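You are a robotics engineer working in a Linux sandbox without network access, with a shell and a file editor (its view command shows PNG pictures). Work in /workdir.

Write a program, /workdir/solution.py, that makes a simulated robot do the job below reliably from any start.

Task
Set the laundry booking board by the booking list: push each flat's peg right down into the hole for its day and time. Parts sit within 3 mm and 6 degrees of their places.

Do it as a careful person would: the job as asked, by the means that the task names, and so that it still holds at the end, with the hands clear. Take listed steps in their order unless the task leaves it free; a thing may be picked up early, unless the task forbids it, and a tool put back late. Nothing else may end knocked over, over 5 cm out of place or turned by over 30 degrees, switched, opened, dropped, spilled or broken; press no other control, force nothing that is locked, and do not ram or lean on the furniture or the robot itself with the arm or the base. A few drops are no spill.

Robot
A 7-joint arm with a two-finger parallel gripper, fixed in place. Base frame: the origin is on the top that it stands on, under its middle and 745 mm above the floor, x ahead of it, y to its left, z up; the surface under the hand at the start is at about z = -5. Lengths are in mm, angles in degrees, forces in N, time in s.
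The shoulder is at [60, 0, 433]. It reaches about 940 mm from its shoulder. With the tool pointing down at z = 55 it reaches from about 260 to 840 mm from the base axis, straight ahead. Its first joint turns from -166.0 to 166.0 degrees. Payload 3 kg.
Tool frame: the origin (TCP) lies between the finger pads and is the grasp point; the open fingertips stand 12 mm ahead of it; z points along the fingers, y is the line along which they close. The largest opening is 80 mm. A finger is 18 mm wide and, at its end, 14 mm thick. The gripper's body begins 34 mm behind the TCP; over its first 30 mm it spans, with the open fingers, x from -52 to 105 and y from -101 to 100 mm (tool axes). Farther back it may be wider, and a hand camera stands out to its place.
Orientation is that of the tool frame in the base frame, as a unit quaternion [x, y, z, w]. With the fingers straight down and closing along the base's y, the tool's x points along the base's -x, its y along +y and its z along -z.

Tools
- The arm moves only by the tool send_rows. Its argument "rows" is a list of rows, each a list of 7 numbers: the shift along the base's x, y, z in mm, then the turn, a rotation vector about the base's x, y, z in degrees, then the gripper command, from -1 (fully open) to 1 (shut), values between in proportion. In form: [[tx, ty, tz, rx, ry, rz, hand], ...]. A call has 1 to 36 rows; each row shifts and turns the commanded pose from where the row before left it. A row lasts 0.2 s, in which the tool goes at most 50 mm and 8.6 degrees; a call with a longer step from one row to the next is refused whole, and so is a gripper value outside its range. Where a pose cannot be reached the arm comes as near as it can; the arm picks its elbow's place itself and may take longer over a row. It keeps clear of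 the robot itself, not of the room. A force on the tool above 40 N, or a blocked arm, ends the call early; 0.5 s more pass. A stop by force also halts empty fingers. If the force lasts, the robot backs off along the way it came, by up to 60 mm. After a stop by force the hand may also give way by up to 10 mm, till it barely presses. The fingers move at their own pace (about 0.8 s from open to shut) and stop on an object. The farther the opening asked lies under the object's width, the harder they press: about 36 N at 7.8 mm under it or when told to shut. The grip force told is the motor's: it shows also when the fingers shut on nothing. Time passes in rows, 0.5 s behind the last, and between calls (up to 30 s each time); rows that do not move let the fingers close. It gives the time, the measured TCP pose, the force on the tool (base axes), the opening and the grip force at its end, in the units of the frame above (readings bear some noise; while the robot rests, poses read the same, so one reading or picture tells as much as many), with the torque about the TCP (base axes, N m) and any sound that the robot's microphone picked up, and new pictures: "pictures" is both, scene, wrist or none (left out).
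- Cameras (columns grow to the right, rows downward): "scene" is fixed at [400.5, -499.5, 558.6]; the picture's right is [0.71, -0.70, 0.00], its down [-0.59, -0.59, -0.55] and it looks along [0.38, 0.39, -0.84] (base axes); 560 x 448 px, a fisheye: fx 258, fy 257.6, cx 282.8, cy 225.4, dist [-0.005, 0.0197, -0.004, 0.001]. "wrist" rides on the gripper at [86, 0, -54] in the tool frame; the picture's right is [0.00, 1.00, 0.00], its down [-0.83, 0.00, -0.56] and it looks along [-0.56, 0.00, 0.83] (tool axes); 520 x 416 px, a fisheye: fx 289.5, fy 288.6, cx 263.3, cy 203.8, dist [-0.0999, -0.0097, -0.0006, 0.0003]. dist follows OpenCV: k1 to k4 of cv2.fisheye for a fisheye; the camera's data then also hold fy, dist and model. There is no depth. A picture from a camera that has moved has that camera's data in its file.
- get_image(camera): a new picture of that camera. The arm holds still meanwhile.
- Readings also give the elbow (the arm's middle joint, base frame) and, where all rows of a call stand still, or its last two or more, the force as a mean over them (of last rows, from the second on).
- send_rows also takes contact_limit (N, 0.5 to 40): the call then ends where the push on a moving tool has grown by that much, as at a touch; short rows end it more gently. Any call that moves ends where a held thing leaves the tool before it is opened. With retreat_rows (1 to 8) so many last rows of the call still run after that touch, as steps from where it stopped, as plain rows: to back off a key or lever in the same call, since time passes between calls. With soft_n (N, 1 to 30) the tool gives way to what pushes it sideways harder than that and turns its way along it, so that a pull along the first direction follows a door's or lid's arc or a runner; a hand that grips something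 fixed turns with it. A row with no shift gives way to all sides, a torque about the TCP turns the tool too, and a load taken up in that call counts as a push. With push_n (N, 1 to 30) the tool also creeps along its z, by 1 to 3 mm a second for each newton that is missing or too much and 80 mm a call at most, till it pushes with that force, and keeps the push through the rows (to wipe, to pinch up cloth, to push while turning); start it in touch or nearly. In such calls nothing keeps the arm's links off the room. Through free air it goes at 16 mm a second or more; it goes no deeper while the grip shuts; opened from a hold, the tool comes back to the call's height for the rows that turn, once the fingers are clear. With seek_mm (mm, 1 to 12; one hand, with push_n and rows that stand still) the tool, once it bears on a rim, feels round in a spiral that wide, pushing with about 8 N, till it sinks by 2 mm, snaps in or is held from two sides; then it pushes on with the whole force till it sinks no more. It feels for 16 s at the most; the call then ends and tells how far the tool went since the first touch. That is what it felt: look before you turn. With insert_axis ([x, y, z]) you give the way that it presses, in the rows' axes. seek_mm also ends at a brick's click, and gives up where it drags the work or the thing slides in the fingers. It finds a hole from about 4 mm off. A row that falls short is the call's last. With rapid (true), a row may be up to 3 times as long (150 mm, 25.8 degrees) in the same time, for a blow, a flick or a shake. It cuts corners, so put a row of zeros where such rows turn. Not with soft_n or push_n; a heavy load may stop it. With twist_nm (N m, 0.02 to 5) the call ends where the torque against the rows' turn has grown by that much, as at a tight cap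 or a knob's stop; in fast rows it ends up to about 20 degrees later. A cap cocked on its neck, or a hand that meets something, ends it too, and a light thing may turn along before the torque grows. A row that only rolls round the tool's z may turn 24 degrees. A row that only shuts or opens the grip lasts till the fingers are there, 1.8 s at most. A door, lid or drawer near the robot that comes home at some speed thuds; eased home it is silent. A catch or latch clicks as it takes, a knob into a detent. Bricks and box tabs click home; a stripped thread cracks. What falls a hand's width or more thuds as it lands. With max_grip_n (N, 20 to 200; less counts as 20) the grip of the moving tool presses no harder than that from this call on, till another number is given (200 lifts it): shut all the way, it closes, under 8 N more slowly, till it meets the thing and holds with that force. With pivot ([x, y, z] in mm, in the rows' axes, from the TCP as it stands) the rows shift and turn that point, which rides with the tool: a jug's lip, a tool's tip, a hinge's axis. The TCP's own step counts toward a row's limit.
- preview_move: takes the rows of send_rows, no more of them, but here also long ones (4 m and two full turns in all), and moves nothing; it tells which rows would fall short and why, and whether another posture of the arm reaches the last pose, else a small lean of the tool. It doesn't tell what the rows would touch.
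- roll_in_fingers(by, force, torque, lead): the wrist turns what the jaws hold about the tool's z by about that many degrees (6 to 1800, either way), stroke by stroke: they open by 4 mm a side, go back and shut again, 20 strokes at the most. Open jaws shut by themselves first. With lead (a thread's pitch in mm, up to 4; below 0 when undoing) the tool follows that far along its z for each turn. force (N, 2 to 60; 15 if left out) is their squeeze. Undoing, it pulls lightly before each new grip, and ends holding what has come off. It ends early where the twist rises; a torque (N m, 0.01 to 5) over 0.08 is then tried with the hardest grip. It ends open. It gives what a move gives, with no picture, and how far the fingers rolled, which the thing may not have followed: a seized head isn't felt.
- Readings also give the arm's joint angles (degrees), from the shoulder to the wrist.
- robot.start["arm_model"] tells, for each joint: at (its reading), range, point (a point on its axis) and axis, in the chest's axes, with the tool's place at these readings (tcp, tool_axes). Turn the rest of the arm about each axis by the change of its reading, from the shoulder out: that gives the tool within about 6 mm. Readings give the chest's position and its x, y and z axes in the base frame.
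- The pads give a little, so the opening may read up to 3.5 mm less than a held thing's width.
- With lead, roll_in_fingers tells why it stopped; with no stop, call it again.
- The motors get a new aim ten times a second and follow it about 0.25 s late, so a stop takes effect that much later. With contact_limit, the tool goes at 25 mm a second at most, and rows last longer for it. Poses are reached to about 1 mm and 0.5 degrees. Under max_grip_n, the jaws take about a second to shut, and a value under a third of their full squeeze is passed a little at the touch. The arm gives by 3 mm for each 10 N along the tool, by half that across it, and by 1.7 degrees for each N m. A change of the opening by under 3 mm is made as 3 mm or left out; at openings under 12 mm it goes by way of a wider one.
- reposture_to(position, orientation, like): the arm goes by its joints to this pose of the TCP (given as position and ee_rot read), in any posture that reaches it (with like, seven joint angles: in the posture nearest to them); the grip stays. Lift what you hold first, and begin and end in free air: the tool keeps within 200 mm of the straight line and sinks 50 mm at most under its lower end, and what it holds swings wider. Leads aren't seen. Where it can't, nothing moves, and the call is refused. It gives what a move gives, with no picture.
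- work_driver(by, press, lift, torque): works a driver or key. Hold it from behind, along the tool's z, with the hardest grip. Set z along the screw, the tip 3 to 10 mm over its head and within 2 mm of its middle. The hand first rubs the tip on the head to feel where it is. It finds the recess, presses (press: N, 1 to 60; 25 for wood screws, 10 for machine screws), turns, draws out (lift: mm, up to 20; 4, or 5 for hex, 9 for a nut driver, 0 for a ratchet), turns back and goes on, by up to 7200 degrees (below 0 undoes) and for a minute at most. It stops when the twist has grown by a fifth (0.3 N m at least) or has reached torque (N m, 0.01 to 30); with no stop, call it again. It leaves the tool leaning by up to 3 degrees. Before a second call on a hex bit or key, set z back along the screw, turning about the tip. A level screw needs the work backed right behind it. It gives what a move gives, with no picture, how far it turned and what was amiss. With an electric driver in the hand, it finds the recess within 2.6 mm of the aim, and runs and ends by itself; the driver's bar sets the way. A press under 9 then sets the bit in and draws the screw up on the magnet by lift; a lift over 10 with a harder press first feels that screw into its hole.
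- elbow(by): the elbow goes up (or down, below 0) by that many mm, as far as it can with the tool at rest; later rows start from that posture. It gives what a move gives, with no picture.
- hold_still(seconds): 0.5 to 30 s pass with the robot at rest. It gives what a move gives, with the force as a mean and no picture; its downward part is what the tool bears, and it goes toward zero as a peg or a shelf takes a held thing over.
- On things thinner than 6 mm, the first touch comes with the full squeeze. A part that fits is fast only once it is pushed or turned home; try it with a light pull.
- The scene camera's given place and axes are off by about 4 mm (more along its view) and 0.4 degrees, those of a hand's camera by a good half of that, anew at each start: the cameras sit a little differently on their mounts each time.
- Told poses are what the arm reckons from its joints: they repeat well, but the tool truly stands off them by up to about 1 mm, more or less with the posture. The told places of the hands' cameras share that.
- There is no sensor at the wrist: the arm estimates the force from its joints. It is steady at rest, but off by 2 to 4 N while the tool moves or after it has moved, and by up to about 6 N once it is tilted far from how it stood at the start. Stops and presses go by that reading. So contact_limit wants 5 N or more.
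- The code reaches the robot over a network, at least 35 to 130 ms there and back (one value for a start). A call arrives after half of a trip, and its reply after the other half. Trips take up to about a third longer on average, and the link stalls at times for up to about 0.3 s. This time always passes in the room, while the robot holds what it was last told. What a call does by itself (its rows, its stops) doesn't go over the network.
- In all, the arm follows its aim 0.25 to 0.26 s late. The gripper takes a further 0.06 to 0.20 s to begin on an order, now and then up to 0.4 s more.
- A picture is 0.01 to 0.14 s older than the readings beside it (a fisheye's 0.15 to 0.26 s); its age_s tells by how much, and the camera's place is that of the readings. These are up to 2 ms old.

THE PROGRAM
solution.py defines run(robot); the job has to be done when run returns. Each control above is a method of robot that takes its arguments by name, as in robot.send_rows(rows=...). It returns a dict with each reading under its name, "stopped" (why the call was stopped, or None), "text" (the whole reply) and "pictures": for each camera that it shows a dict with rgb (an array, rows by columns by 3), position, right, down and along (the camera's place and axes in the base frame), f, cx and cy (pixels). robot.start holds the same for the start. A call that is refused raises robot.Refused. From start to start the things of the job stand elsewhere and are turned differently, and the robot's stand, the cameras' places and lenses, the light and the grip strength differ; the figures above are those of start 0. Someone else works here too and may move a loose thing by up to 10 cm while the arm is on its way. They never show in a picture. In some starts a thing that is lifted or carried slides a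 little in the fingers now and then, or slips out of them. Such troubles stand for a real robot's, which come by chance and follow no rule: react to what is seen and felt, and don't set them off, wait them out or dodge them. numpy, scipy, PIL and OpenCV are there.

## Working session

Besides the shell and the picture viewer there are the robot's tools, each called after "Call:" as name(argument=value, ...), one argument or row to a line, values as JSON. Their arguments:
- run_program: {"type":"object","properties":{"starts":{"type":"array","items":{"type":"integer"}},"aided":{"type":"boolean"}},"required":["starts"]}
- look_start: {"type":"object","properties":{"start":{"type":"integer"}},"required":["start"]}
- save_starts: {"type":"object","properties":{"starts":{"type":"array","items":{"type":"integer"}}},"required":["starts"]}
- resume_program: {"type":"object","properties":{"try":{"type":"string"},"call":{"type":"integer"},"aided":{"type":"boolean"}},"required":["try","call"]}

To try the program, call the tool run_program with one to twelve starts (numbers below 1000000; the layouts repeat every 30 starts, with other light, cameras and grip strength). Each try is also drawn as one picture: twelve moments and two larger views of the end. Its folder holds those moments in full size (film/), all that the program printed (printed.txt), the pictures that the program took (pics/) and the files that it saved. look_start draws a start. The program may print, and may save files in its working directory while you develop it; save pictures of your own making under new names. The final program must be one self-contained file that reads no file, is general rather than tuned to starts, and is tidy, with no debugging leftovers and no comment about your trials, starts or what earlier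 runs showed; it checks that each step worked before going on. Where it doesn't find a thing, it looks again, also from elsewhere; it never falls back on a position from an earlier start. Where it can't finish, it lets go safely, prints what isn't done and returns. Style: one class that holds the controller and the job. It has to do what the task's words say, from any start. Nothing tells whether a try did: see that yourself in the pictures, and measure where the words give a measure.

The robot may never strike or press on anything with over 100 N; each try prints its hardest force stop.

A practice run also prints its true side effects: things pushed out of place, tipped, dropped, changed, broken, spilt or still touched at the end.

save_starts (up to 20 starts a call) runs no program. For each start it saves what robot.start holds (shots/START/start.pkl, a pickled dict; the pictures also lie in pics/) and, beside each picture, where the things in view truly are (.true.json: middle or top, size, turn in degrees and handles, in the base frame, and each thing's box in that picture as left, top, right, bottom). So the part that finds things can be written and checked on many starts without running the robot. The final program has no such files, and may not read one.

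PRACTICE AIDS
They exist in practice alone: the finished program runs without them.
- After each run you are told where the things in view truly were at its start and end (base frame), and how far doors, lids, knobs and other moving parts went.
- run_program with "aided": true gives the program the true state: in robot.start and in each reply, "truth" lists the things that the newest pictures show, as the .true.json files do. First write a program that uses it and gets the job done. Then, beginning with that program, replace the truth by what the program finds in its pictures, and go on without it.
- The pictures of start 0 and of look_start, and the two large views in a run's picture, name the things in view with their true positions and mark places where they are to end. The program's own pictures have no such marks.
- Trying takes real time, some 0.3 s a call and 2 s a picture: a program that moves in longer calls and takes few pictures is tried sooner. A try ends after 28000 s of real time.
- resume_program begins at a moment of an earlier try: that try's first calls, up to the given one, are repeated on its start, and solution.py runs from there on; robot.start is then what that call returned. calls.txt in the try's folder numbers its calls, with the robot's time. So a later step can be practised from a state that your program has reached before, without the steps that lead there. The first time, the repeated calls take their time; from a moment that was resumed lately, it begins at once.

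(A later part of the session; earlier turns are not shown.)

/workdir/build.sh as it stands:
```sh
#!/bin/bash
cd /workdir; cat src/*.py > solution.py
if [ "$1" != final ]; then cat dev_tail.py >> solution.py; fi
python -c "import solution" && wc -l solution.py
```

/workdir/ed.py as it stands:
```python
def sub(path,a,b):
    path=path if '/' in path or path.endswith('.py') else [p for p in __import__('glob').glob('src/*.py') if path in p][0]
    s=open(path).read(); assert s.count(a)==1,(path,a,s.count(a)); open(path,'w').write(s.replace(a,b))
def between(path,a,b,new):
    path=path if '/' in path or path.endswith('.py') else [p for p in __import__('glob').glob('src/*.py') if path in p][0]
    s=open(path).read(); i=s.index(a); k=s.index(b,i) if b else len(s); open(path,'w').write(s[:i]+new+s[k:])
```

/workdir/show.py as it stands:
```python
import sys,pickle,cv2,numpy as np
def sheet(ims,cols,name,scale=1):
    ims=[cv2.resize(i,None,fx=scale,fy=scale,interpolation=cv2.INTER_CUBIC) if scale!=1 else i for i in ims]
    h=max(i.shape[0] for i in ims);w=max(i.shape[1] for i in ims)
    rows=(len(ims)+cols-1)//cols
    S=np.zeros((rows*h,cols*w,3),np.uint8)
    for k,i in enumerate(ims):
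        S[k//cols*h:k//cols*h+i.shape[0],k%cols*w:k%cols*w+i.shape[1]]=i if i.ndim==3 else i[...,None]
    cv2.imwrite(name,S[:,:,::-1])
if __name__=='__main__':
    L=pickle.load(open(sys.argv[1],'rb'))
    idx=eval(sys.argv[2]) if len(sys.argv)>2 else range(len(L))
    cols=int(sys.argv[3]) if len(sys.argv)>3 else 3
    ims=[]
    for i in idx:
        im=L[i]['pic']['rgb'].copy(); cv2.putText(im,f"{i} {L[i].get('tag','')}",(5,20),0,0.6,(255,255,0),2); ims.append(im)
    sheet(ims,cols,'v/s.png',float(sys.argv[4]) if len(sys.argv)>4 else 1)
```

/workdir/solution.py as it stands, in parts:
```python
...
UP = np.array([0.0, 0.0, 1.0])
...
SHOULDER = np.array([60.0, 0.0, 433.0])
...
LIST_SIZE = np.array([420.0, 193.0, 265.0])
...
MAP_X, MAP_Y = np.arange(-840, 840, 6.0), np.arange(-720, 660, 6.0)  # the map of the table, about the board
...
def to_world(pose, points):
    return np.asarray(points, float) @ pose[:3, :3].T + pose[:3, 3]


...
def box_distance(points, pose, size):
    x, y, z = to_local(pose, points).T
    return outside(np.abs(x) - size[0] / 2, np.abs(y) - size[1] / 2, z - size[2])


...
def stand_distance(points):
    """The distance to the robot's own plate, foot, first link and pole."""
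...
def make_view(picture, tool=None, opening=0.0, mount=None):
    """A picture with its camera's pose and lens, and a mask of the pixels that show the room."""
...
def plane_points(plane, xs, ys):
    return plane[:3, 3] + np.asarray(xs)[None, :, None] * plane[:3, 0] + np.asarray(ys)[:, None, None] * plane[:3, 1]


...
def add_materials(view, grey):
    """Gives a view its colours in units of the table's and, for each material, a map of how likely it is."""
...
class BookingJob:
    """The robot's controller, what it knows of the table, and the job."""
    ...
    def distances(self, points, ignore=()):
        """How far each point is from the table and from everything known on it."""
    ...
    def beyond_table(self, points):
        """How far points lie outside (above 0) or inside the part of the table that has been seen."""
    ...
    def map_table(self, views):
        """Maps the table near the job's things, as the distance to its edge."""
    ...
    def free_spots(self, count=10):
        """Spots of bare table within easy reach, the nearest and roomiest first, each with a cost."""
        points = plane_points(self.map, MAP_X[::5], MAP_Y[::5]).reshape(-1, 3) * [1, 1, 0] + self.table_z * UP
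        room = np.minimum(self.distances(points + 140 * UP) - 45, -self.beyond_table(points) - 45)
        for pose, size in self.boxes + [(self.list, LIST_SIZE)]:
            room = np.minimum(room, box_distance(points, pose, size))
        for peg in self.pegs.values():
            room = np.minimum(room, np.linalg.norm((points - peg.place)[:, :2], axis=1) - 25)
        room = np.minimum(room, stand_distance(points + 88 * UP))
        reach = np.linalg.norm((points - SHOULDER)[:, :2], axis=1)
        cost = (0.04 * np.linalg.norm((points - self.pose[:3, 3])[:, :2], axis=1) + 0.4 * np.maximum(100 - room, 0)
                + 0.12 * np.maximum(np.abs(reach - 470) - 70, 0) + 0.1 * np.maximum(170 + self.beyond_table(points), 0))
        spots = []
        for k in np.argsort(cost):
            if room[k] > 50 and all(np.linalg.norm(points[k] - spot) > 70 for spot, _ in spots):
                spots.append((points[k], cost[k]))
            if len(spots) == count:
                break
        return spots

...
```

```bash
cd /workdir && ls *.py *.sh | tr '\n' ' '; echo; cat dev_tail.py; ls runs | wc -l; grep -l -i "slip\|left the" *.py | tr '\n' ' '
```

```text
base.py build.sh cam.py chk.py dev_collect.py dev_tail.py e1.py e2.py e3.py e4.py e40.py e41.py e42.py e43.py e44.py e45.py e5.py e6.py ed.py fails.py final_043.py kin.py lab.py lab2.py lab3.py lab4.py lib.py m1.py m2.py m3.py m4.py m5.py old028.py old039.py old_solution.py probe.py sheet.py show.py shp.py solution.py t1.py t10.py t11.py t12.py t13.py t14.py t15.py t2.py t3.py t4.py t5.py t6.py t7.py t8.py t9.py tr.py u1.py u10.py u11.py u12.py u13.py u14.py u15.py u16.py u17.py u18.py u19.py u2.py u20.py u21.py u22.py u23.py u24.py u25.py u26.py u27.py u28.py u29.py u3.py u30.py u31.py u32.py u33.py u34.py u35.py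 u36.py u37.py u38.py u39.py u4.py u40.py u5.py u6.py u7.py u8.py u9.py 


# ---- development logging
import pickle, time, traceback
np.set_printoptions(precision=1, suppress=True, linewidth=200)
LOG = []; LINES = []; _print = print
def note(*a): LINES.append(' '.join(map(str, a)))
def _brief(v):
    if isinstance(v, SimpleNamespace):
        if hasattr(v, 'rgb'): return 'view'
        if hasattr(v, 'axis'): return f"peg{v.place}{np.round(v.axis * 100).astype(int)}" + (f" q{v.quality:.2f} e{v.evidence:.0f} l{v.length:.0f}" if hasattr(v, 'quality') else '')
        return '{' + ' '.join(f"{k}={x:.1f}" for k, x in vars(v).items() if isinstance(x, (int, float, np.floating, np.integer))) + (f" tilt={np.degrees(np.arcsin(v.pose[2, 0])):.0f}" if hasattr(v, 'pose') else '') + '}'
    if isinstance(v, list): return f"[{len(v)}: {_brief(v[0]) if v else ''}]"
    return str(v)
DEPTH = [0]; STACK = []
def _wrap(name, after=None, quiet=False):
    f = getattr(BookingJob, name)
    def g(self, *a, **k):
        STACK.append(name + (':' + a[0] if a and isinstance(a[0], str) else ''))
        t = time.process_time()
        try: r = f(self, *a, **k)
        finally: tag = STACK.pop()
        if not quiet: note(' ' * len(STACK) + f"{self.state.get('time_s', 0):.0f}s p{len(LOG)} {tag} -> {_brief(r)}", after(self, r, *a) if after else '', f"cpu{time.process_time() - t:.0f}")
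        return r
    setattr(BookingJob, name, g)
def _pegs(self, r, *a):
    return ''.join(f"\n      {f} {_brief(p)} board{to_local(self.board, p.place)}" for f, p in self.pegs.items()) + f"\n      missing {[f for f in FLATS if f not in self.pegs]} blocks {[to_local(self.board, b[:3, 3]) for b in self.blocks]}"
for n in ('find_board', 'find_list', 'read_list', 'pick', 'bring_home'): _wrap(n)
for n in ('set_down', 'insert'): _wrap(n, quiet=True)
_wrap('push_home', lambda s, r: f'depth {s.depth():.1f}')
_gb = BookingJob.go_to_best
def _go(self, options):
    r = _gb(self, options)
    if r is None or hasattr(r, 'grip'): note(' ' * len(STACK) + 'go', len(options), _brief(r), f'hang {hang_of(r.load):.0f}' if hasattr(r, 'load') else '')
    return r
BookingJob.go_to_best = _go
_wrap('let_go', quiet=True)
_wrap('calibrate', lambda s, r, *a: f"z {s.table_z:.1f} mount {s.mount[:3, 3]}")
_wrap('survey', _pegs)
_wrap('confirm', lambda s, r, f, v: _brief(s.pegs.get(f)))
_check = BookingJob.check_load
def _check_load(self, flat, freedom):
    b = self.load; r = _check(self, flat, freedom); h = hang_of; l = self.load
    note(' ' * len(STACK) + f"p{len(LOG)} load {b.place} {h(b):.1f} -> " + ('LOST' if l is None else f"{l.place} {h(l):.1f} q{getattr(l, 'quality', 0):.2f}") + f" w{self.opening:.1f}")
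    return r
BookingJob.check_load = _check_load
_picture = BookingJob.picture
def _pic(self):
    v = _picture(self)
    LOG.append(dict(tag='/'.join(STACK[-2:]), pic=LAST['pictures']['wrist'], truth=LAST.get('truth'), pose=self.pose, q=self.joints, width=self.opening, mount=self.mount, grey=self.grey, load=self.load,
                    board=self.board, list=self.list, blocks=list(self.blocks), pegs=dict(self.pegs)))
    return v
BookingJob.picture = _pic
LAST = {}
CALLS = []; EVENTS = []
class _Robot:
    def __init__(self, robot):
        self._r = robot; self.start = robot.start; self.Refused = robot.Refused; self.q = robot.start['joint angles']; self.where = {}
    def __getattr__(self, name):
        def call(**k):
            try: o = getattr(self._r, name)(**k)
            except self.Refused as e:
                CALLS.append((name, k, self.q, None)); EVENTS.append('refused'); note('  REFUSED', len(CALLS), name, np.array(self.q), np.array(k.get('like', 0)), e); raise
            if name == 'get_image':
                LAST.clear(); LAST.update(o); return o
            CALLS.append((name, k, self.q, o['joint angles'], o['position'], o['ft_force'], o['width'], o['time_s'], '/'.join(STACK[-2:]), time.process_time()))
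            if o.get('stopped') or o.get('sound'): note(' ' * len(STACK) + '  !', len(CALLS), name, {a: b for a, b in k.items() if a in ('push_n', 'seek_mm', 'contact_limit')}, str(o.get('stopped'))[:60], o.get('sound') or '', np.array(o['position']), np.array(o['ft_force']), o['width'])
            if 'leant' in o['text']: note('  LEANT', len(CALLS), name, [l for l in o['text'].split('\n') if 'leant' in l], np.array(self.q), np.array(o['joint angles']), sorted(o)); EVENTS.append('leant')
            if o.get('sound'): EVENTS.append(str(o['sound'])[:30])
            if o.get('stopped') and not {'contact_limit', 'seek_mm'} & set(k): EVENTS.append(name[:4] + ':' + o['stopped'][:30])
            if 'like' in k and np.linalg.norm(np.diff(link_poses(np.array([k['like'], o['joint angles']]))[:, 3, :3, 3], axis=0)) > 45 and not o.get('stopped'): note('  OTHER POSTURE', len(CALLS), np.array(k['like']), np.array(o['joint angles']))
            if 'truth' in self.start and WATCH[0] <= len(LOG) <= WATCH[1]:
                for t in self._r.get_image(camera='scene')['truth']:
                    n, c = t['name'], np.array(t['centre'] + [t['yaw']])
                    if not n.endswith('peg') and np.abs(c - self.where.get(n, c)).max() > 0: note('  MOVED', n, self.where[n], c, len(CALLS), name, np.array(self.q), np.array(o['joint angles']))
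                    self.where[n] = c
            self.q = o['joint angles']
            return o
        return call
WATCH = (-1, -1)
def run(robot):
    wrapped_robot = _Robot(robot)
    if 'scene' not in robot.start.get('pictures', {}):
        wrapped_robot.start = {**robot.start, 'pictures': {c: robot.get_image(camera=c)['pictures'][c] for c in ('scene', 'wrist')}}
    job = BookingJob(wrapped_robot)
    if robot.start['time_s'] > 5: job.seated = lambda: BookingJob.seated(job) if job.board is not None else FLATS
    try: job.run()
    except Exception: print(traceback.format_exc())
    import resource; print('maxrss', resource.getrusage(0).ru_maxrss // 1024, 'cpu', time.process_time(), 'pictures', len(LOG), 'failures', {f: n for f, n in job.failures.items() if n}, 'surveys', job.surveys, 'events', {e: EVENTS.count(e) for e in EVENTS})
    pickle.dump(LOG, open('log.pkl', 'wb')); pickle.dump(CALLS, open('calls.pkl', 'wb'))

    open('log.txt', 'w').write('\n'.join(LINES) + '\n')
135
e42.py final_043.py old028.py old039.py old_solution.py solution.py 
```

```bash
cd /workdir && cat > w1.py <<'E'
import pickle,glob,numpy as np
D=[];T=[];n=0
for f in sorted(glob.glob('runs/0[34]*/calls.pkl')):
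    C=[c for c in pickle.load(open(f,'rb')) if c[3] is not None]; n+=1
    for a,b in zip(C,C[1:]):
        if b[0]=='reposture_to' and a[0]=='reposture_to' and ('insert' in b[8] or 'set_down' in b[8]):
            D.append(np.linalg.norm(np.subtract(b[4],a[4]))); T.append(b[7]-a[7])
D,T=np.array(D),np.array(T); print(n,len(D))
for lo,hi in ((0,20),(20,40),(40,70),(70,100),(100,150),(150,200),(200,400)):
    m=(D>=lo)&(D<hi)
    if m.any(): print(lo,hi,m.sum(),np.percentile(T[m],[10,50,90]).round(2))
E
python3 w1.py; grep -h "  ! .*reposture" runs/0[2-4]*/log.txt | head -5; grep -h "  ! .*reposture" runs/0[2-4]*/log.txt | wc -l;  grep -h "  ! .*send_rows.*left" runs/0[2-4]*/log.txt | wc -l; ls runs/0[2-4]*/log.txt | wc -l
```

```text
26 941
0 20 296 [1.2 1.3 1.4]
20 40 204 [1.2 1.3 1.4]
40 70 71 [1.2 1.3 1.4]
70 100 65 [1.1 1.2 1.4]
100 150 181 [1.1 1.3 2. ]
150 200 96 [1.2 1.4 2.1]
200 400 28 [1.3 1.5 2.2]
    ! 282 reposture_to {} the held thing left the tool; the commanded pose is now the   [131.2 421.8  71.3] [0.4 0.8 0.5] 0.0
    ! 338 reposture_to {} the held thing left the tool; the commanded pose is now the   [ 92.3 448.2  62.2] [1.1 1.  0.2] 0.0
    ! 384 reposture_to {} the held thing left the tool; the commanded pose is now the   [142.1 542.4  69.6] [ 0.   0.6 -1.7] 0.0
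    ! 367 reposture_to {} the held thing left the tool; the commanded pose is now the   [ 62.1 547.3  66.1] [-1.  -0.2  2. ] 0.0
    ! 400 reposture_to {} the held thing left the tool; the commanded pose is now the   [ 50.9 521.1  55.7] [-0.4 -1.4 -0.5] 0.0
28
32
63
```

```bash
cd /workdir && cat > w2.py <<'E'
import pickle,glob,numpy as np,re,os
rows=[]
for f in sorted(glob.glob('runs/0[2-4]*/log.txt')):
    L=open(f).read().split('\n')
    try: C=pickle.load(open(f.replace('log.txt','calls.pkl'),'rb'))
    except Exception: continue
    for i,l in enumerate(L):
        m=re.search(r'! (\d+) (reposture_to|send_rows) .*left the tool',l)
        if not m: continue
        k=int(m.group(1))-1; c=C[k]
        if len(c)<9: continue
        flat=re.findall(r':(\w+)',c[8]); flat=flat[0] if flat else None
        prev=[x for x in C[:k] if x[3] is not None][-1]
        planned=np.linalg.norm(np.subtract(c[1]['position'],prev[4])) if c[0]=='reposture_to' else -1
        end=None
        for l2 in L[i+1:]:
            m2=re.match(r'\s+%s peg\[([^\]]*)\]'%flat,l2)
            if m2: end=np.array(m2.group(1).split(),float); break
        rows.append((planned, np.linalg.norm(np.subtract(c[4],prev[4])), c[4][2], None if end is None else np.linalg.norm((end-c[4])[:2]), None if end is None else np.linalg.norm((end-prev[4])[:2]), f[5:19], flat))
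for r in sorted(rows,key=lambda r:r[0]): print(*[('%.0f'%x if isinstance(x,(float,np.floating)) else x) for x in r])
E
python3 w2.py
```

```text
-1 55 71 41 41 023_start63/lo pink
-1 54 69 7 8 023_start63/lo green
-1 55 103 2 1 023_start76/lo red
-1 52 66 3 3 023_start85/lo pink
-1 55 67 54 54 024_start91/lo purple
-1 52 85 49 49 024_start91/lo orange
-1 55 68 12 12 024_start91/lo purple
-1 55 99 30 30 025_start125/l white
-1 56 99 1 0 025_start128/l brown
-1 55 98 1 1 025_start128/l blue
-1 55 71 10 10 025_start133/l orange
-1 55 99 1 0 026_start137/l blue
-1 55 71 54 54 026_start137/l green
-1 55 99 1 1 026_start139/l white
-1 54 98 1 1 026_start140/l black
-1 55 99 1 1 027_start216/l red
-1 55 70 4 5 029_start581/l black
-1 55 88 50 50 036_start1009/ pink
-1 55 88 54 54 036_start1009/ pink
-1 0 87 69 69 036_start1117/ black
-1 31 64 1 0 039_start1070/ purple
-1 55 71 24 24 039_start1070/ pink
-1 55 72 5 5 039_start1070/ white
-1 55 69 27 27 039_start1070/ pink
-1 55 71 4 4 039_start1070/ white
-1 55 66 13 12 039_start1075/ pink
-1 54 91 26 25 039_start1083/ pink
-1 55 69 12 12 039_start1083/ red
-1 55 98 2 2 040_start1007/ black
-1 0 100 53 53 040_start1070/ green
-1 55 88 89 89 040_start1087/ black
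-1 54 83 1 1 046_start2258/ red
1 1 70 195 194 024_start91/lo purple
2 1 72 30 30 040_start1087/ blue
4 3 67 45 44 039_start1083/ red
9 4 69 64 60 036_start440/l pink
12 0 61 24 24 038_start1095/ black
14 6 84 53 51 039_start1083/ red
15 13 87 79 84 029_start440/l white
16 0 70 65 65 026_start137/l green
16 1 56 48 48 040_start1087/ white
18 18 101 96 106 039_start1083/ red
19 19 57 46 28 027_start186/l brown
21 12 62 39 32 024_start91/lo orange
23 8 56 31 29 025_start125/l white
24 24 56 69 94 025_start127/l yellow
25 24 66 46 40 025_start125/l white
29 29 160 109 108 036_start1009/ pink
42 41 82 27 56 027_start186/l yellow
42 37 71 233 266 023_start85/lo orange
97 97 98 17 114 039_start1070/ black
119 0 69 None None 027_start216/l None
132 105 87 90 15 039_start1083/ red
139 139 100 53 118 040_start1070/ green
149 148 100 36 182 026_start137/l orange
162 163 100 27 135 027_start186/l purple
163 141 93 123 49 036_start1009/ pink
164 121 90 77 44 026_start140/l pink
194 107 100 73 33 027_start186/l purple
222 177 102 19 164 040_start1087/ red
```

```bash
cd /workdir && sed -n 1,212p src/50_see.py
```

```text
    # ------------------------------------------------------------------------------------------ seeing

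    def picture(self):
        picture = self.robot.get_image(camera="wrist")["pictures"]["wrist"]
        view = make_view(picture, self.pose, self.opening, self.mount)
        return view if self.grey is None else add_materials(view, self.grey)

    def look_over(self, spots, distance):
        """Pictures of points of the table, given in the board's frame."""
        views = (self.look_at(to_world(self.board, [x, y, 0]), distance) for x, y in spots)
        return [view for view in views if view is not None]

    def find_board(self, views=()):
        """Finds the board roughly, looking about until a picture from above bears it out."""
        guesses = sorted((spot_board(view, self.table_z) for view in views), key=lambda guess: -guess[0])
        targets = [pose[:3, 3] for _, pose in guesses] or [self.board[:3, 3]]
        targets += [480 * heading(angle) for angle in (0, 50, 100, -50, -100)]
        for target in targets:
            for _ in range(3):
                view = self.look_at(target * [1, 1, 0] + (self.table_z + BOARD_SIZE[2]) * UP, 430)
                value, pose = (0, None) if view is None else spot_board(view, self.table_z)
                if value < 0.3:
                    break
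                above, target = np.linalg.norm((pose[:3, 3] - target)[:2]) < 120, pose[:3, 3]
                board, _, count = fit_board([view], pose, self.mount, 12)
                if above and count + len(self.seated()) >= 18 and count >= 8:
                    self.board = board
                    return view
        raise RuntimeError("the board was not found")

    def find_list(self):
        """Finds the list, and returns the picture that shows it."""
        face_on = bearing(self.board[:3, 0]) - 90
        for x, distance, tilt in ((0, 390, -15), (0, 470, 0), (120, 400, -15), (-120, 400, -15)):
            view = self.look_at(to_world(self.board, [x, 225, 130]), distance, tilt, face_on, weight=1)
            pose = None if view is None else spot_list(view, self.board)
            if pose is not None:
                self.list = pose
                return view
        raise RuntimeError("the list was not found")

    def calibrate(self, views):
        """Measures the board, the table's height and the camera's seat on the holes. Returns the close pictures."""
        yaw, close = bearing(self.board[:3, 0]), []
        for distance in (220, 260):
            for tilt, turn in ((0, -90), (45, 90), (0, 90), (45, -90)):
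                close.append(self.look_at(to_world(self.board, [20, -15, BOARD_SIZE[2]]), distance, tilt, yaw + turn))
            close = [view for view in close if view is not None]
            for reach in (12, 6, 3):
                self.board, self.mount, count = fit_board(views + close, self.board, self.mount, reach, whole=True)
                for view in views + close:
                    view.pose = view.tool @ self.mount
            self.list[2, 3] = self.table_z = self.board[2, 3]
            if count > 70:
                return close
        raise RuntimeError("the board's holes could not be measured")

    def read_list(self, view, board_views):
        """Reads each flat's day and time, as the board's headings that its words look like."""
        total, yaw = np.zeros((len(FLATS), len(DAYS) + len(TIMES))), bearing(self.board[:3, 0])
        for x, distance, tilt in ((-90, 300, -15), (90, 300, 5), (-40, 350, 10), (0, 260, -15), (None, None, None)):
            shapes, pose = headings(board_views, self.board), None if view is None else fit_list(view, self.list)
            if shapes is not None and pose is not None:
                self.list = pose
                total += list_matches(view, pose, shapes)
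                days, times = total[:, :len(DAYS)], total[:, len(DAYS):]
                holes = days.argmax(1) * len(TIMES) + times.argmax(1)
                lead = min(np.diff(np.sort(part, 1)[:, -2:]).min() for part in (days, times))
                if lead > 0.1 and min(days.max(1).min(), times.max(1).min()) > 0.6 and len(set(holes)) == len(FLATS):
                    self.holes = dict(zip(FLATS, holes))
                    return
            if x is not None:
                again = self.look_at(to_world(self.board, [x - 40, 20, BOARD_SIZE[2]]), distance - 60)
                board_views = board_views + ([] if again is None else [again])
                view = self.look_at(to_world(list_face(self.list), [x, 135, 0]), distance, tilt, yaw - 90, weight=1)
        raise RuntimeError("the list could not be read")

    def map_table(self, views):
        """Maps the table near the job's things, as the distance to its edge."""
        points, step = plane_points(self.board, MAP_X, MAP_Y).reshape(-1, 3), MAP_X[1] - MAP_X[0]
        maps = overhead(views, self.board, MAP_X, MAP_Y, self.solids, [TABLE, FLATS.index("white")])
        near = np.min([box_distance(points, pose, size) for pose, size in self.boxes + [(self.list, LIST_SIZE)]], 0)
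        near = near.reshape(maps[0].shape)
        table = np.uint8(((maps.sum(0) > 0.5) & (near < 330)) | (near < 40))
        table = cv2.morphologyEx(table, cv2.MORPH_CLOSE, cv2.getStructuringElement(cv2.MORPH_ELLIPSE, (17, 17)))
        parts = cv2.connectedComponents(table)[1]
        table = np.uint8(parts == parts.flat[near.argmin()])
        beyond, within = (cv2.distanceTransform(part, cv2.DIST_L2, 5) for part in (1 - table, table))
        self.map, self.off_table = self.board, step * (beyond - within)

    def hole_at(self, place):
        """The number of the board's hole over which a place lies, or None."""
        offsets = np.linalg.norm((to_world(self.board, HOLES) - place)[:, :2], axis=1)
        return offsets.argmin() if offsets.min() < 8 else None

    def peg_in_hole(self, views, hole, number):
        """A peg that is right down in a hole of the board; that the hole does not show speaks for it."""
        peg = make_peg(to_world(self.board, HOLES[hole] + HEAD_HALF * UP), UP)
        peg = fit_peg(views, peg, number, self.solids, IN_HOLE, (2, 1.5))
        shown = sum(hole in spot_holes(view, self.board, 3)[0] for view in views)
        peg.evidence += -40 if shown > 0.4 * len(views) or peg.quality < (0.18 if number in PALE else 0.35) else 20
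        return peg

    def refit(self, views, peg, number, reaches):
        """A peg that rests as it is known to, brought onto the pictures."""
        hole = self.hole_at(peg.place)
        if hole is not None and peg.axis[2] > 0.99 and peg.place[2] < self.table_z + BOARD_SIZE[2] + 2 * HEAD_HALF:
            return self.peg_in_hole(views, hole, number)
        return fit_peg(views, peg, number, self.solids, freedom_of(peg), reaches)

    def settled(self, peg):
        """A peg as it comes to rest on what is under it, standing or lying, whichever it is nearer to."""
        ground = self.table_z + max(self.ground(peg.place[None])[0], 0)
        if abs(peg.axis[2]) < 0.7:
            return make_peg([*peg.place[:2], ground + HEAD_RADIUS], peg.axis * [1, 1, 0])
        height = HEAD_HALF if peg.axis[2] < 0 or self.hole_at(peg.place) is not None else HEAD_HALF + STEM_LENGTH
        return make_peg([*peg.place[:2], ground + height], peg.axis * UP)

    def resting_peg(self, views, spot, offset, number):
        """The best of the ways in which a peg may rest at a spot, a lying one's head that far off it."""
        solids, ground, hole = self.solids, max(self.ground(spot[None])[0], 0), self.hole_at(spot)
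        foot = spot * [1, 1, 0] + (self.table_z + ground) * UP

        def best(pegs, *rounds, freedom=None):
            for reaches in rounds:
                pegs = [fit_peg(views, peg, number, solids, freedom or freedom_of(peg), reaches) for peg in pegs]
                for peg in pegs:
                    sunk = -self.distances(peg_points(peg)[:24], FLATS).min()
                    peg.evidence -= 5 * max(sunk - 2, 0) + 40 * (self.ground(peg.place[None])[0] < 0)
                pegs = [strongest(pegs)]
            return pegs[0]

        in_block = [(HEAD_HALF, UP)] if ground == BLOCK_SIZE[2] else []
        ways = [(HEAD_HALF + STEM_LENGTH, UP), (HEAD_HALF, -UP)] + in_block
        standing = best([make_peg(foot + height * UP, axis) for height, axis in ways], (6, 4, 2, 2))
        lying = best([make_peg(foot + HEAD_RADIUS * UP + offset * heading(yaw), heading(yaw))
                      for yaw in range(0, 360, 30)], (5, 3), (3, 2, 2))
        found = strongest([standing, lying] + ([] if hole is None else [self.peg_in_hole(views, hole, number)]))
        if found.evidence > 50:
            return found
        guesses = guessed_pegs(views, foot + 35 * UP, number, solids, lambda points: self.distances(points, FLATS))
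        if len(views) > 1:
            loose = best(guesses + [found], (5, 3), (3, 2, 2, 2), freedom=LOOSE)
            found, guesses = strongest([found, changed(loose, evidence=loose.evidence - 7)]), guesses[:3] + [loose]
        return strongest([found, best([self.settled(peg) for peg in guesses + [standing]], (5, 3), (3, 2, 2))])

    def find_pegs(self, views):
        """Finds the pegs in the pictures, and tells them apart by their colours."""
        xs, ys = np.arange(MAP_X[0], MAP_X[-1], 2.5)[60:-60], np.arange(MAP_Y[0], MAP_Y[-1], 2.5)[80:-80]
        grounds = self.ground(plane_points(self.board, xs, ys).reshape(-1, 3)).reshape(len(ys), len(xs))
        booked = [(flat, make_peg(self.seat(flat), UP)) for flat in FLATS if flat not in self.seated()]
        pool = [self.refit(views_of(views, peg.place), peg, FLATS.index(flat), (3, 2, 2))
                for flat, peg in list(self.pegs.items()) + booked]
        solids, tries = self.solids, 0
        for _, spot, offset in peg_marks(views, self.board, xs, ys, solids, grounds):
            sure = [peg for peg in pool if peg.evidence > 38]
            if tries >= 30 or len(distinct(sure)) >= len(FLATS):
                break
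            if not any(peg_distance(spot + np.outer([10, 20, 30], UP), peg).min() < 4 for peg in sure):
                pool.append(self.resting_peg(views_of(views, spot + 20 * UP), spot, offset, ANY_HEAD))
                tries += 1
        pool = distinct([peg for peg in pool if peg.evidence > 8])
        worth = np.zeros((len(pool), len(FLATS)))
        for row, peg in enumerate(pool):
            showing = views_of(views, peg.place)
            shares = head_shares(showing, peg, solids)
            worth[row] = min(peg.evidence, 45) + 12 * np.log(shares + 0.01) - 12 * (len(showing) < 2)
        self.pegs = {}
        for row, number in zip(*linear_sum_assignment(np.maximum(worth, 0), maximize=True)):
            if worth[row, number] > 10:
                peg, showing = pool[row], views_of(views, pool[row].place)
                self.pegs[FLATS[number]] = strongest([self.refit(showing, peg, number, (3, 2, 2)),
                                                      self.resting_peg(showing, peg.place, 0, number)])

    def survey(self, thorough=False):
        """Looks over the table, from other places each time, and finds everything on it anew."""
        spots = np.array(SURVEY + (FAR_SURVEY if thorough else []), float)
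        if self.surveys:
            spots += self.random.uniform(-45, 45, spots.shape)
        self.surveys, self.views = self.surveys + 1, []
        if to_local(self.board, self.pose[:3, 3])[0] > 0:
            spots = spots * [-1, 1]
        self.views = self.look_over(spots, 320 if thorough else 370) + self.look_over([(30, -20)], 370)
        board, _, count = fit_board(views_of(self.views, self.board[:3, 3]), self.board, self.mount, 5)
        if count < 14 or np.abs(to_local(board, to_world(self.board, HOLES)) - HOLES).max() > 2:
            seated = self.seated()
            self.views += [self.find_board()] + self.look_over([(-40, -20), (100, -20)], 260)
            for reach in (6, 3):
                self.board = fit_board(self.views[-3:], self.board, self.mount, reach)[0]
            self.pegs.update({flat: make_peg(self.seat(flat), UP) for flat in seated})
        if sum(len(spot_discs(view, self.list, 4)[0]) for view in self.views) < 10:
            self.find_list()
        self.blocks = spot_blocks(self.views, self.board, self.solids[:1] + self.solids[-1:])
        self.unknown = 0.0
        self.map_table(self.views)
        self.find_pegs(self.views)

    def confirm(self, flat, view):
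        """Finds a peg again in a close picture, at or near its known place; one that is not there is forgotten."""
        number, known = FLATS.index(flat), self.pegs.pop(flat)
        views = [view] + (views_of(self.views, known.place, 3) if freedom_of(known) == LOOSE else [])
        peg = self.refit(views, known, number, (5, 3, 2, 1.5))
        if peg.quality < 0.62:
            peg = max(peg, self.resting_peg(views, known.place, 0, number),
                      key=lambda peg: peg.evidence - 8 * (peg.axis @ known.axis < 0.9))
        shares = head_shares([view], peg, self.solids)
        if peg.evidence < max(24 - 3 * self.failures[flat], 10) or shares[number] < 0.2 * shares.max():
            self.in_doubt = True
            return False
        self.pegs[flat] = peg
        return True
```

```bash
cd /workdir && head -40 lab4.py; ls runs/045_start2289; grep -n "go \|!" runs/045_start2289/log.txt | head -30
```

```text
from lib import *
C=pickle.load(open('v/col.pkl','rb'))
names=list(FLATS)+['brass','table','board','brown peg block','beige peg block']
def feats(c):
    m=c.mean(-1)+.06
    return (c[...,0]-c[...,1])/np.sqrt(2)/m,(c[...,0]+c[...,1]-2*c[...,2])/np.sqrt(6)/m,np.log(m)
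P=[]
for n in names:
    a,b,L=feats(C[n]); L0=np.median(L); sL=(np.percentile(L,90)-np.percentile(L,10))/2.56
    h=np.degrees(np.arctan2(b,a)); h0=np.median(h); h=wrapped(h-h0)+h0; s=np.hypot(a,b)
    fs=least_squares(lambda x:x[0]+x[1]*(L-L0)-s,[np.median(s),0],loss='soft_l1',f_scale=.05).x
    fh=least_squares(lambda x:(x[0]+x[1]*(L-L0)-h)*s,[h0,0],loss='soft_l1',f_scale=2).x
    rt=np.radians(h-fh[0]-fh[1]*(L-L0))*s; rr=s-fs[0]-fs[1]*(L-L0)
    print(f'{n:16} hue {fh[0]:5.0f} sat {fs[0]:.2f} L {L0:5.2f} dh {fh[1]:4.0f} ds {fs[1]:5.2f} sL {sL:.2f}  st {np.percentile(np.abs(rt),68):.3f} sr {np.percentile(np.abs(rr),68):.3f}')
    P.append([fh[0],fs[0],L0,fh[1],fs[1],sL])
calls.txt
film
film.png
printed.txt
solution.pygrep: runs/045_start2289/log.txt: No such file or directory
```

```bash
cd /workdir && cat lib.py | cut -c1-220; sed -n 1,25p u40.py | cut -c1-220
```

```text
import glob,pickle,json
src=''.join(open(f).read() for f in sorted(glob.glob('/workdir/src/[0-2]*.py')))
exec(compile(src,'src','exec'))
from show import sheet
np.set_printoptions(precision=2,suppress=True,linewidth=170)
def dataset():
    for d in sorted(glob.glob('/workdir/runs/009_*')+glob.glob('/workdir/runs/010_*'),key=lambda s:int(s.split('start')[1])):
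        L=pickle.load(open(d+'/log.pkl','rb')); T={}
        for l in L:
            for t in l['truth']: T[t['name']]=t
        yield int(d.split('start')[1]),L,T
def tpose(t): return flat_pose(*t['centre'][:2],t['foot_top_z'][0],t['yaw'])
def perr(A,B): return np.r_[A[:3,3]-B[:3,3],wrapped(bearing(A[:3,0])-bearing(B[:3,0]))]
def calibrated(L,T):
    B=tpose(T['booking board']); A=[make_view(l['pic'],l['pose'],l['width']) for l in L]
    V=[v for v,l in zip(A,L) if l['tag'] in('board0','board','survey','list')]
    O=[spot_holes(v,B) for v in V]; n=len(V)
    def res(x):
        M=nudge(x[4:10]); P=flat_pose(*x[:4]); r=[]
        for k,(v,(i,uv)) in enumerate(zip(V,O)):
            e=x[10+3*k:13+3*k]
            if len(i): r.append(((pixels(v,to_world(P,HOLES[i]),shifted(v.told@M,e))-uv)/.25).ravel())
            r.append(e/.35)
        return np.concatenate(r)
    x=least_squares(res,np.r_[B[:3,3],bearing(B[:3,0]),np.zeros(6+3*n)],loss='soft_l1').x
    for v,l in zip(A,L): v.pose=v.told@nudge(x[4:10]); v.tag=l['tag']
    return A,flat_pose(*x[:4]),x[4:10]
def caldata():
    import os
    if not os.path.exists('/workdir/v/cal.pkl'):
        out=[]
        for s,L,T in dataset():
            A,B,m=calibrated(L,T); out.append((s,B,m))
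        pickle.dump(out,open('/workdir/v/cal.pkl','wb'))
    for (s,L,T),(_,B,m) in zip(dataset(),pickle.load(open('/workdir/v/cal.pkl','rb'))):
        A=[make_view(l['pic'],l['pose'],l['width']) for l in L]
        for v,l in zip(A,L): v.pose=v.told@nudge(m); v.tag=l['tag']
        yield s,A,B,T
import glob,re,pickle,os,numpy as np
from solution import tool_pose
R=[]
for f in sorted(glob.glob('runs/0[234]*/log.txt')):
    run=f[5:-8]
    if not os.path.exists(f[:-7]+'calls.pkl'): continue
    C=pickle.load(open(f[:-7]+'calls.pkl','rb'))
    T=open(f).read().split('\n')
    for i,l in enumerate(T):
        m=re.search(r'! (\d+) (\w+) .*held thing left.*?\[(.*?)\]',l)
        if not m: continue
        c=C[int(m[1])-1]; at=np.array(m[3].split(),float)
        flat=next((re.search(r'bring_home:(\w+)',x)[1] for x in T[i:] if 'bring_home:' in x),None)
        p=next((re.search(r'peg\[(.*?)\]\[(.*?)\]',x) for x in T[i:] if x.startswith(f'      {flat} peg')),None)
        if p is None: continue
        pos=np.array(p[1].split(),float); ax=np.array(p[2].split(),float)
        prev=tool_pose(np.array(c[2]))[:3,3]
        leg=np.linalg.norm((np.array(c[1]['position'])-prev)[:2]) if m[2]=='reposture_to' else 0
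        R.append((m[2][:4],round(leg),round(at[2]),round(np.linalg.norm((pos-at)[:2])),int(ax[2]),run,flat))
for r in sorted(R,key=lambda r:(r[0],r[1])): 
    if r[0]=='repo' or r[3]>40: print(*r)
for k in ('send','repo'):
    d=[r[3] for r in R if r[0]==k]; print(k,len(d),np.percentile(d,[50,75,90,95,100]))
```

```bash
cd /workdir && cat > w3.py <<'E'
import pickle,glob,numpy as np,sys
from solution import *
import solution as S
np.set_printoptions(precision=0,suppress=True,linewidth=170)
seen=set(); R=[]
for f in sorted(glob.glob('runs/0[2-4]*/log.pkl'),reverse=True):
    st=int(f.split('start')[1].split('/')[0])%30
    if st in seen: continue
    L=pickle.load(open(f,'rb'))
    if not L or 'grey' not in L[0]: continue
    idx=[i for i,l in enumerate(L) if l['tag'].startswith('survey')]
    if not idx: continue
    first=[i for i in idx if i<idx[0]+8]
    nxt=next((l for l in L[first[-1]+1:] if l['pegs'] and l['blocks']),None)
    if nxt is None: continue
    seen.add(st)
    job=BookingJob.__new__(BookingJob); job.board,job.list,job.blocks,job.pegs=nxt['board'],nxt['list'],nxt['blocks'],nxt['pegs']
    job.table_z=job.board[2,3]; job.unknown=0; job.map=None
    V=[add_materials(make_view(L[i]['pic'],L[i]['pose'],L[i]['width'],L[i]['mount']),L[i]['grey']) for i in first]
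    job.map_table(V)
    R.append((st,job))
    del L
pickle.dump([(s,vars(j)) for s,j in R],open('v/jobs.pkl','wb')); print(len(R))
E
python3 w3.py
cat > w4.py <<'E'
import pickle,numpy as np
from solution import *
np.set_printoptions(precision=0,suppress=True,linewidth=170)
R=pickle.load(open('v/jobs.pkl','rb')); out={}
for s,v in R:
    j=BookingJob.__new__(BookingJob); j.__dict__.update(v)
    points = plane_points(j.map, MAP_X[::5], MAP_Y[::5]).reshape(-1, 3) * [1, 1, 0] + j.table_z * UP
    edge=-j.beyond_table(points)
    room = np.minimum(j.distances(points + 140 * UP) - 45, edge - 45)
    for pose, size in j.boxes + [(j.list, LIST_SIZE)]: room = np.minimum(room, box_distance(points, pose, size))
    for peg in j.pegs.values(): room = np.minimum(room, np.linalg.norm((points - peg.place)[:, :2], axis=1) - 25)
    room = np.minimum(room, stand_distance(points + 88 * UP))
    reach = np.linalg.norm((points - SHOULDER)[:, :2], axis=1)
    for at in ([0,0],[-300,0],[300,0],[0,-200]):
        p=to_world(j.board,at+[0])
        base=0.04*np.linalg.norm((points-p)[:,:2],axis=1)+0.4*np.maximum(100-room,0)+0.12*np.maximum(np.abs(reach-470)-70,0)
        for k,(w,d) in dict(old=(.1,170),a=(.15,280),b=(.25,220),c=(.3,200)).items():
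            c=np.where(room>50,base+w*np.maximum(d-edge,0),1e9); i=c.argmin()
            out.setdefault(k,[]).append((edge[i],room[i],reach[i],np.linalg.norm((points[i]-p)[:2])))
for k,o in out.items():
    o=np.array(o); print(k,*[f'{n} {np.percentile(o[:,i],[0,10,50,90,100])}' for i,n in enumerate(('edge','room','reach','way'))])
E
python3 w4.py
```

```text
30
old edge [143. 156. 174. 234. 236.] room [77. 92. 95. 95. 95.] reach [391. 411. 521. 661. 725.] way [ 10.  10. 210. 466. 552.]
a edge [143. 174. 234. 234. 257.] room [56. 86. 95. 95. 95.] reach [391. 413. 550. 693. 725.] way [ 10.  10. 192. 371. 751.]
b edge [156. 182. 230. 234. 246.] room [54. 81. 95. 95. 95.] reach [391. 415. 561. 704. 725.] way [ 10.  10. 190. 319. 752.]
c edge [163. 179. 204. 234. 236.] room [56. 81. 95. 95. 95.] reach [391. 412. 535. 690. 725.] way [ 10.  10. 191. 438. 782.]
```

```bash
cd /workdir && python3 - <<'E'
from ed import *
sub('60_job','''        reach = np.linalg.norm((points - SHOULDER)[:, :2], axis=1)
        cost = (0.04 * np.linalg.norm((points - self.pose[:3, 3])[:, :2], axis=1) + 0.4 * np.maximum(100 - room, 0)
                + 0.12 * np.maximum(np.abs(reach - 470) - 70, 0) + 0.1 * np.maximum(170 + self.beyond_table(points), 0))
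''','''        reach = np.linalg.norm((points - SHOULDER)[:, :2], axis=1)
        cost = (0.04 * np.linalg.norm((points - self.pose[:3, 3])[:, :2], axis=1) + 0.4 * np.maximum(100 - room, 0)
                + 0.15 * np.maximum(np.abs(reach - 470) - 70, 0) + 0.15 * np.maximum(260 - from_edge, 0))
''')
sub('60_job','''        room = np.minimum(self.distances(points + 140 * UP) - 45, -self.beyond_table(points) - 45)
''','''        from_edge = -self.beyond_table(points)
        room = np.minimum(self.distances(points + 140 * UP), from_edge) - 45
''')
sub('60_job','''Spots of bare table within easy reach, the nearest and roomiest first, each with a cost.''','''Spots of bare table, each with a cost: best are near and roomy ones in easy reach, far from the edge.''')
E
./build.sh && grep -n "def free_spots" -A14 solution.py | cut -c1-130; awk 'length>120' src/*.py | wc -l
```

```text
1916 solution.py
1613:    def free_spots(self, count=10):
1614-        """Spots of bare table, each with a cost: best are near and roomy ones in easy reach, far from the edge."""
1615-        points = plane_points(self.map, MAP_X[::5], MAP_Y[::5]).reshape(-1, 3) * [1, 1, 0] + self.table_z * UP
1616-        from_edge = -self.beyond_table(points)
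1617-        room = np.minimum(self.distances(points + 140 * UP), from_edge) - 45
1618-        for pose, size in self.boxes + [(self.list, LIST_SIZE)]:
1619-            room = np.minimum(room, box_distance(points, pose, size))
1620-        for peg in self.pegs.values():
1621-            room = np.minimum(room, np.linalg.norm((points - peg.place)[:, :2], axis=1) - 25)
1622-        room = np.minimum(room, stand_distance(points + 88 * UP))
1623-        reach = np.linalg.norm((points - SHOULDER)[:, :2], axis=1)
1624-        cost = (0.04 * np.linalg.norm((points - self.pose[:3, 3])[:, :2], axis=1) + 0.4 * np.maximum(100 - room, 0)
1625-                + 0.15 * np.maximum(np.abs(reach - 470) - 70, 0) + 0.15 * np.maximum(260 - from_edge, 0))
1626-        spots = []
1627-        for k in np.argsort(cost):
0
```

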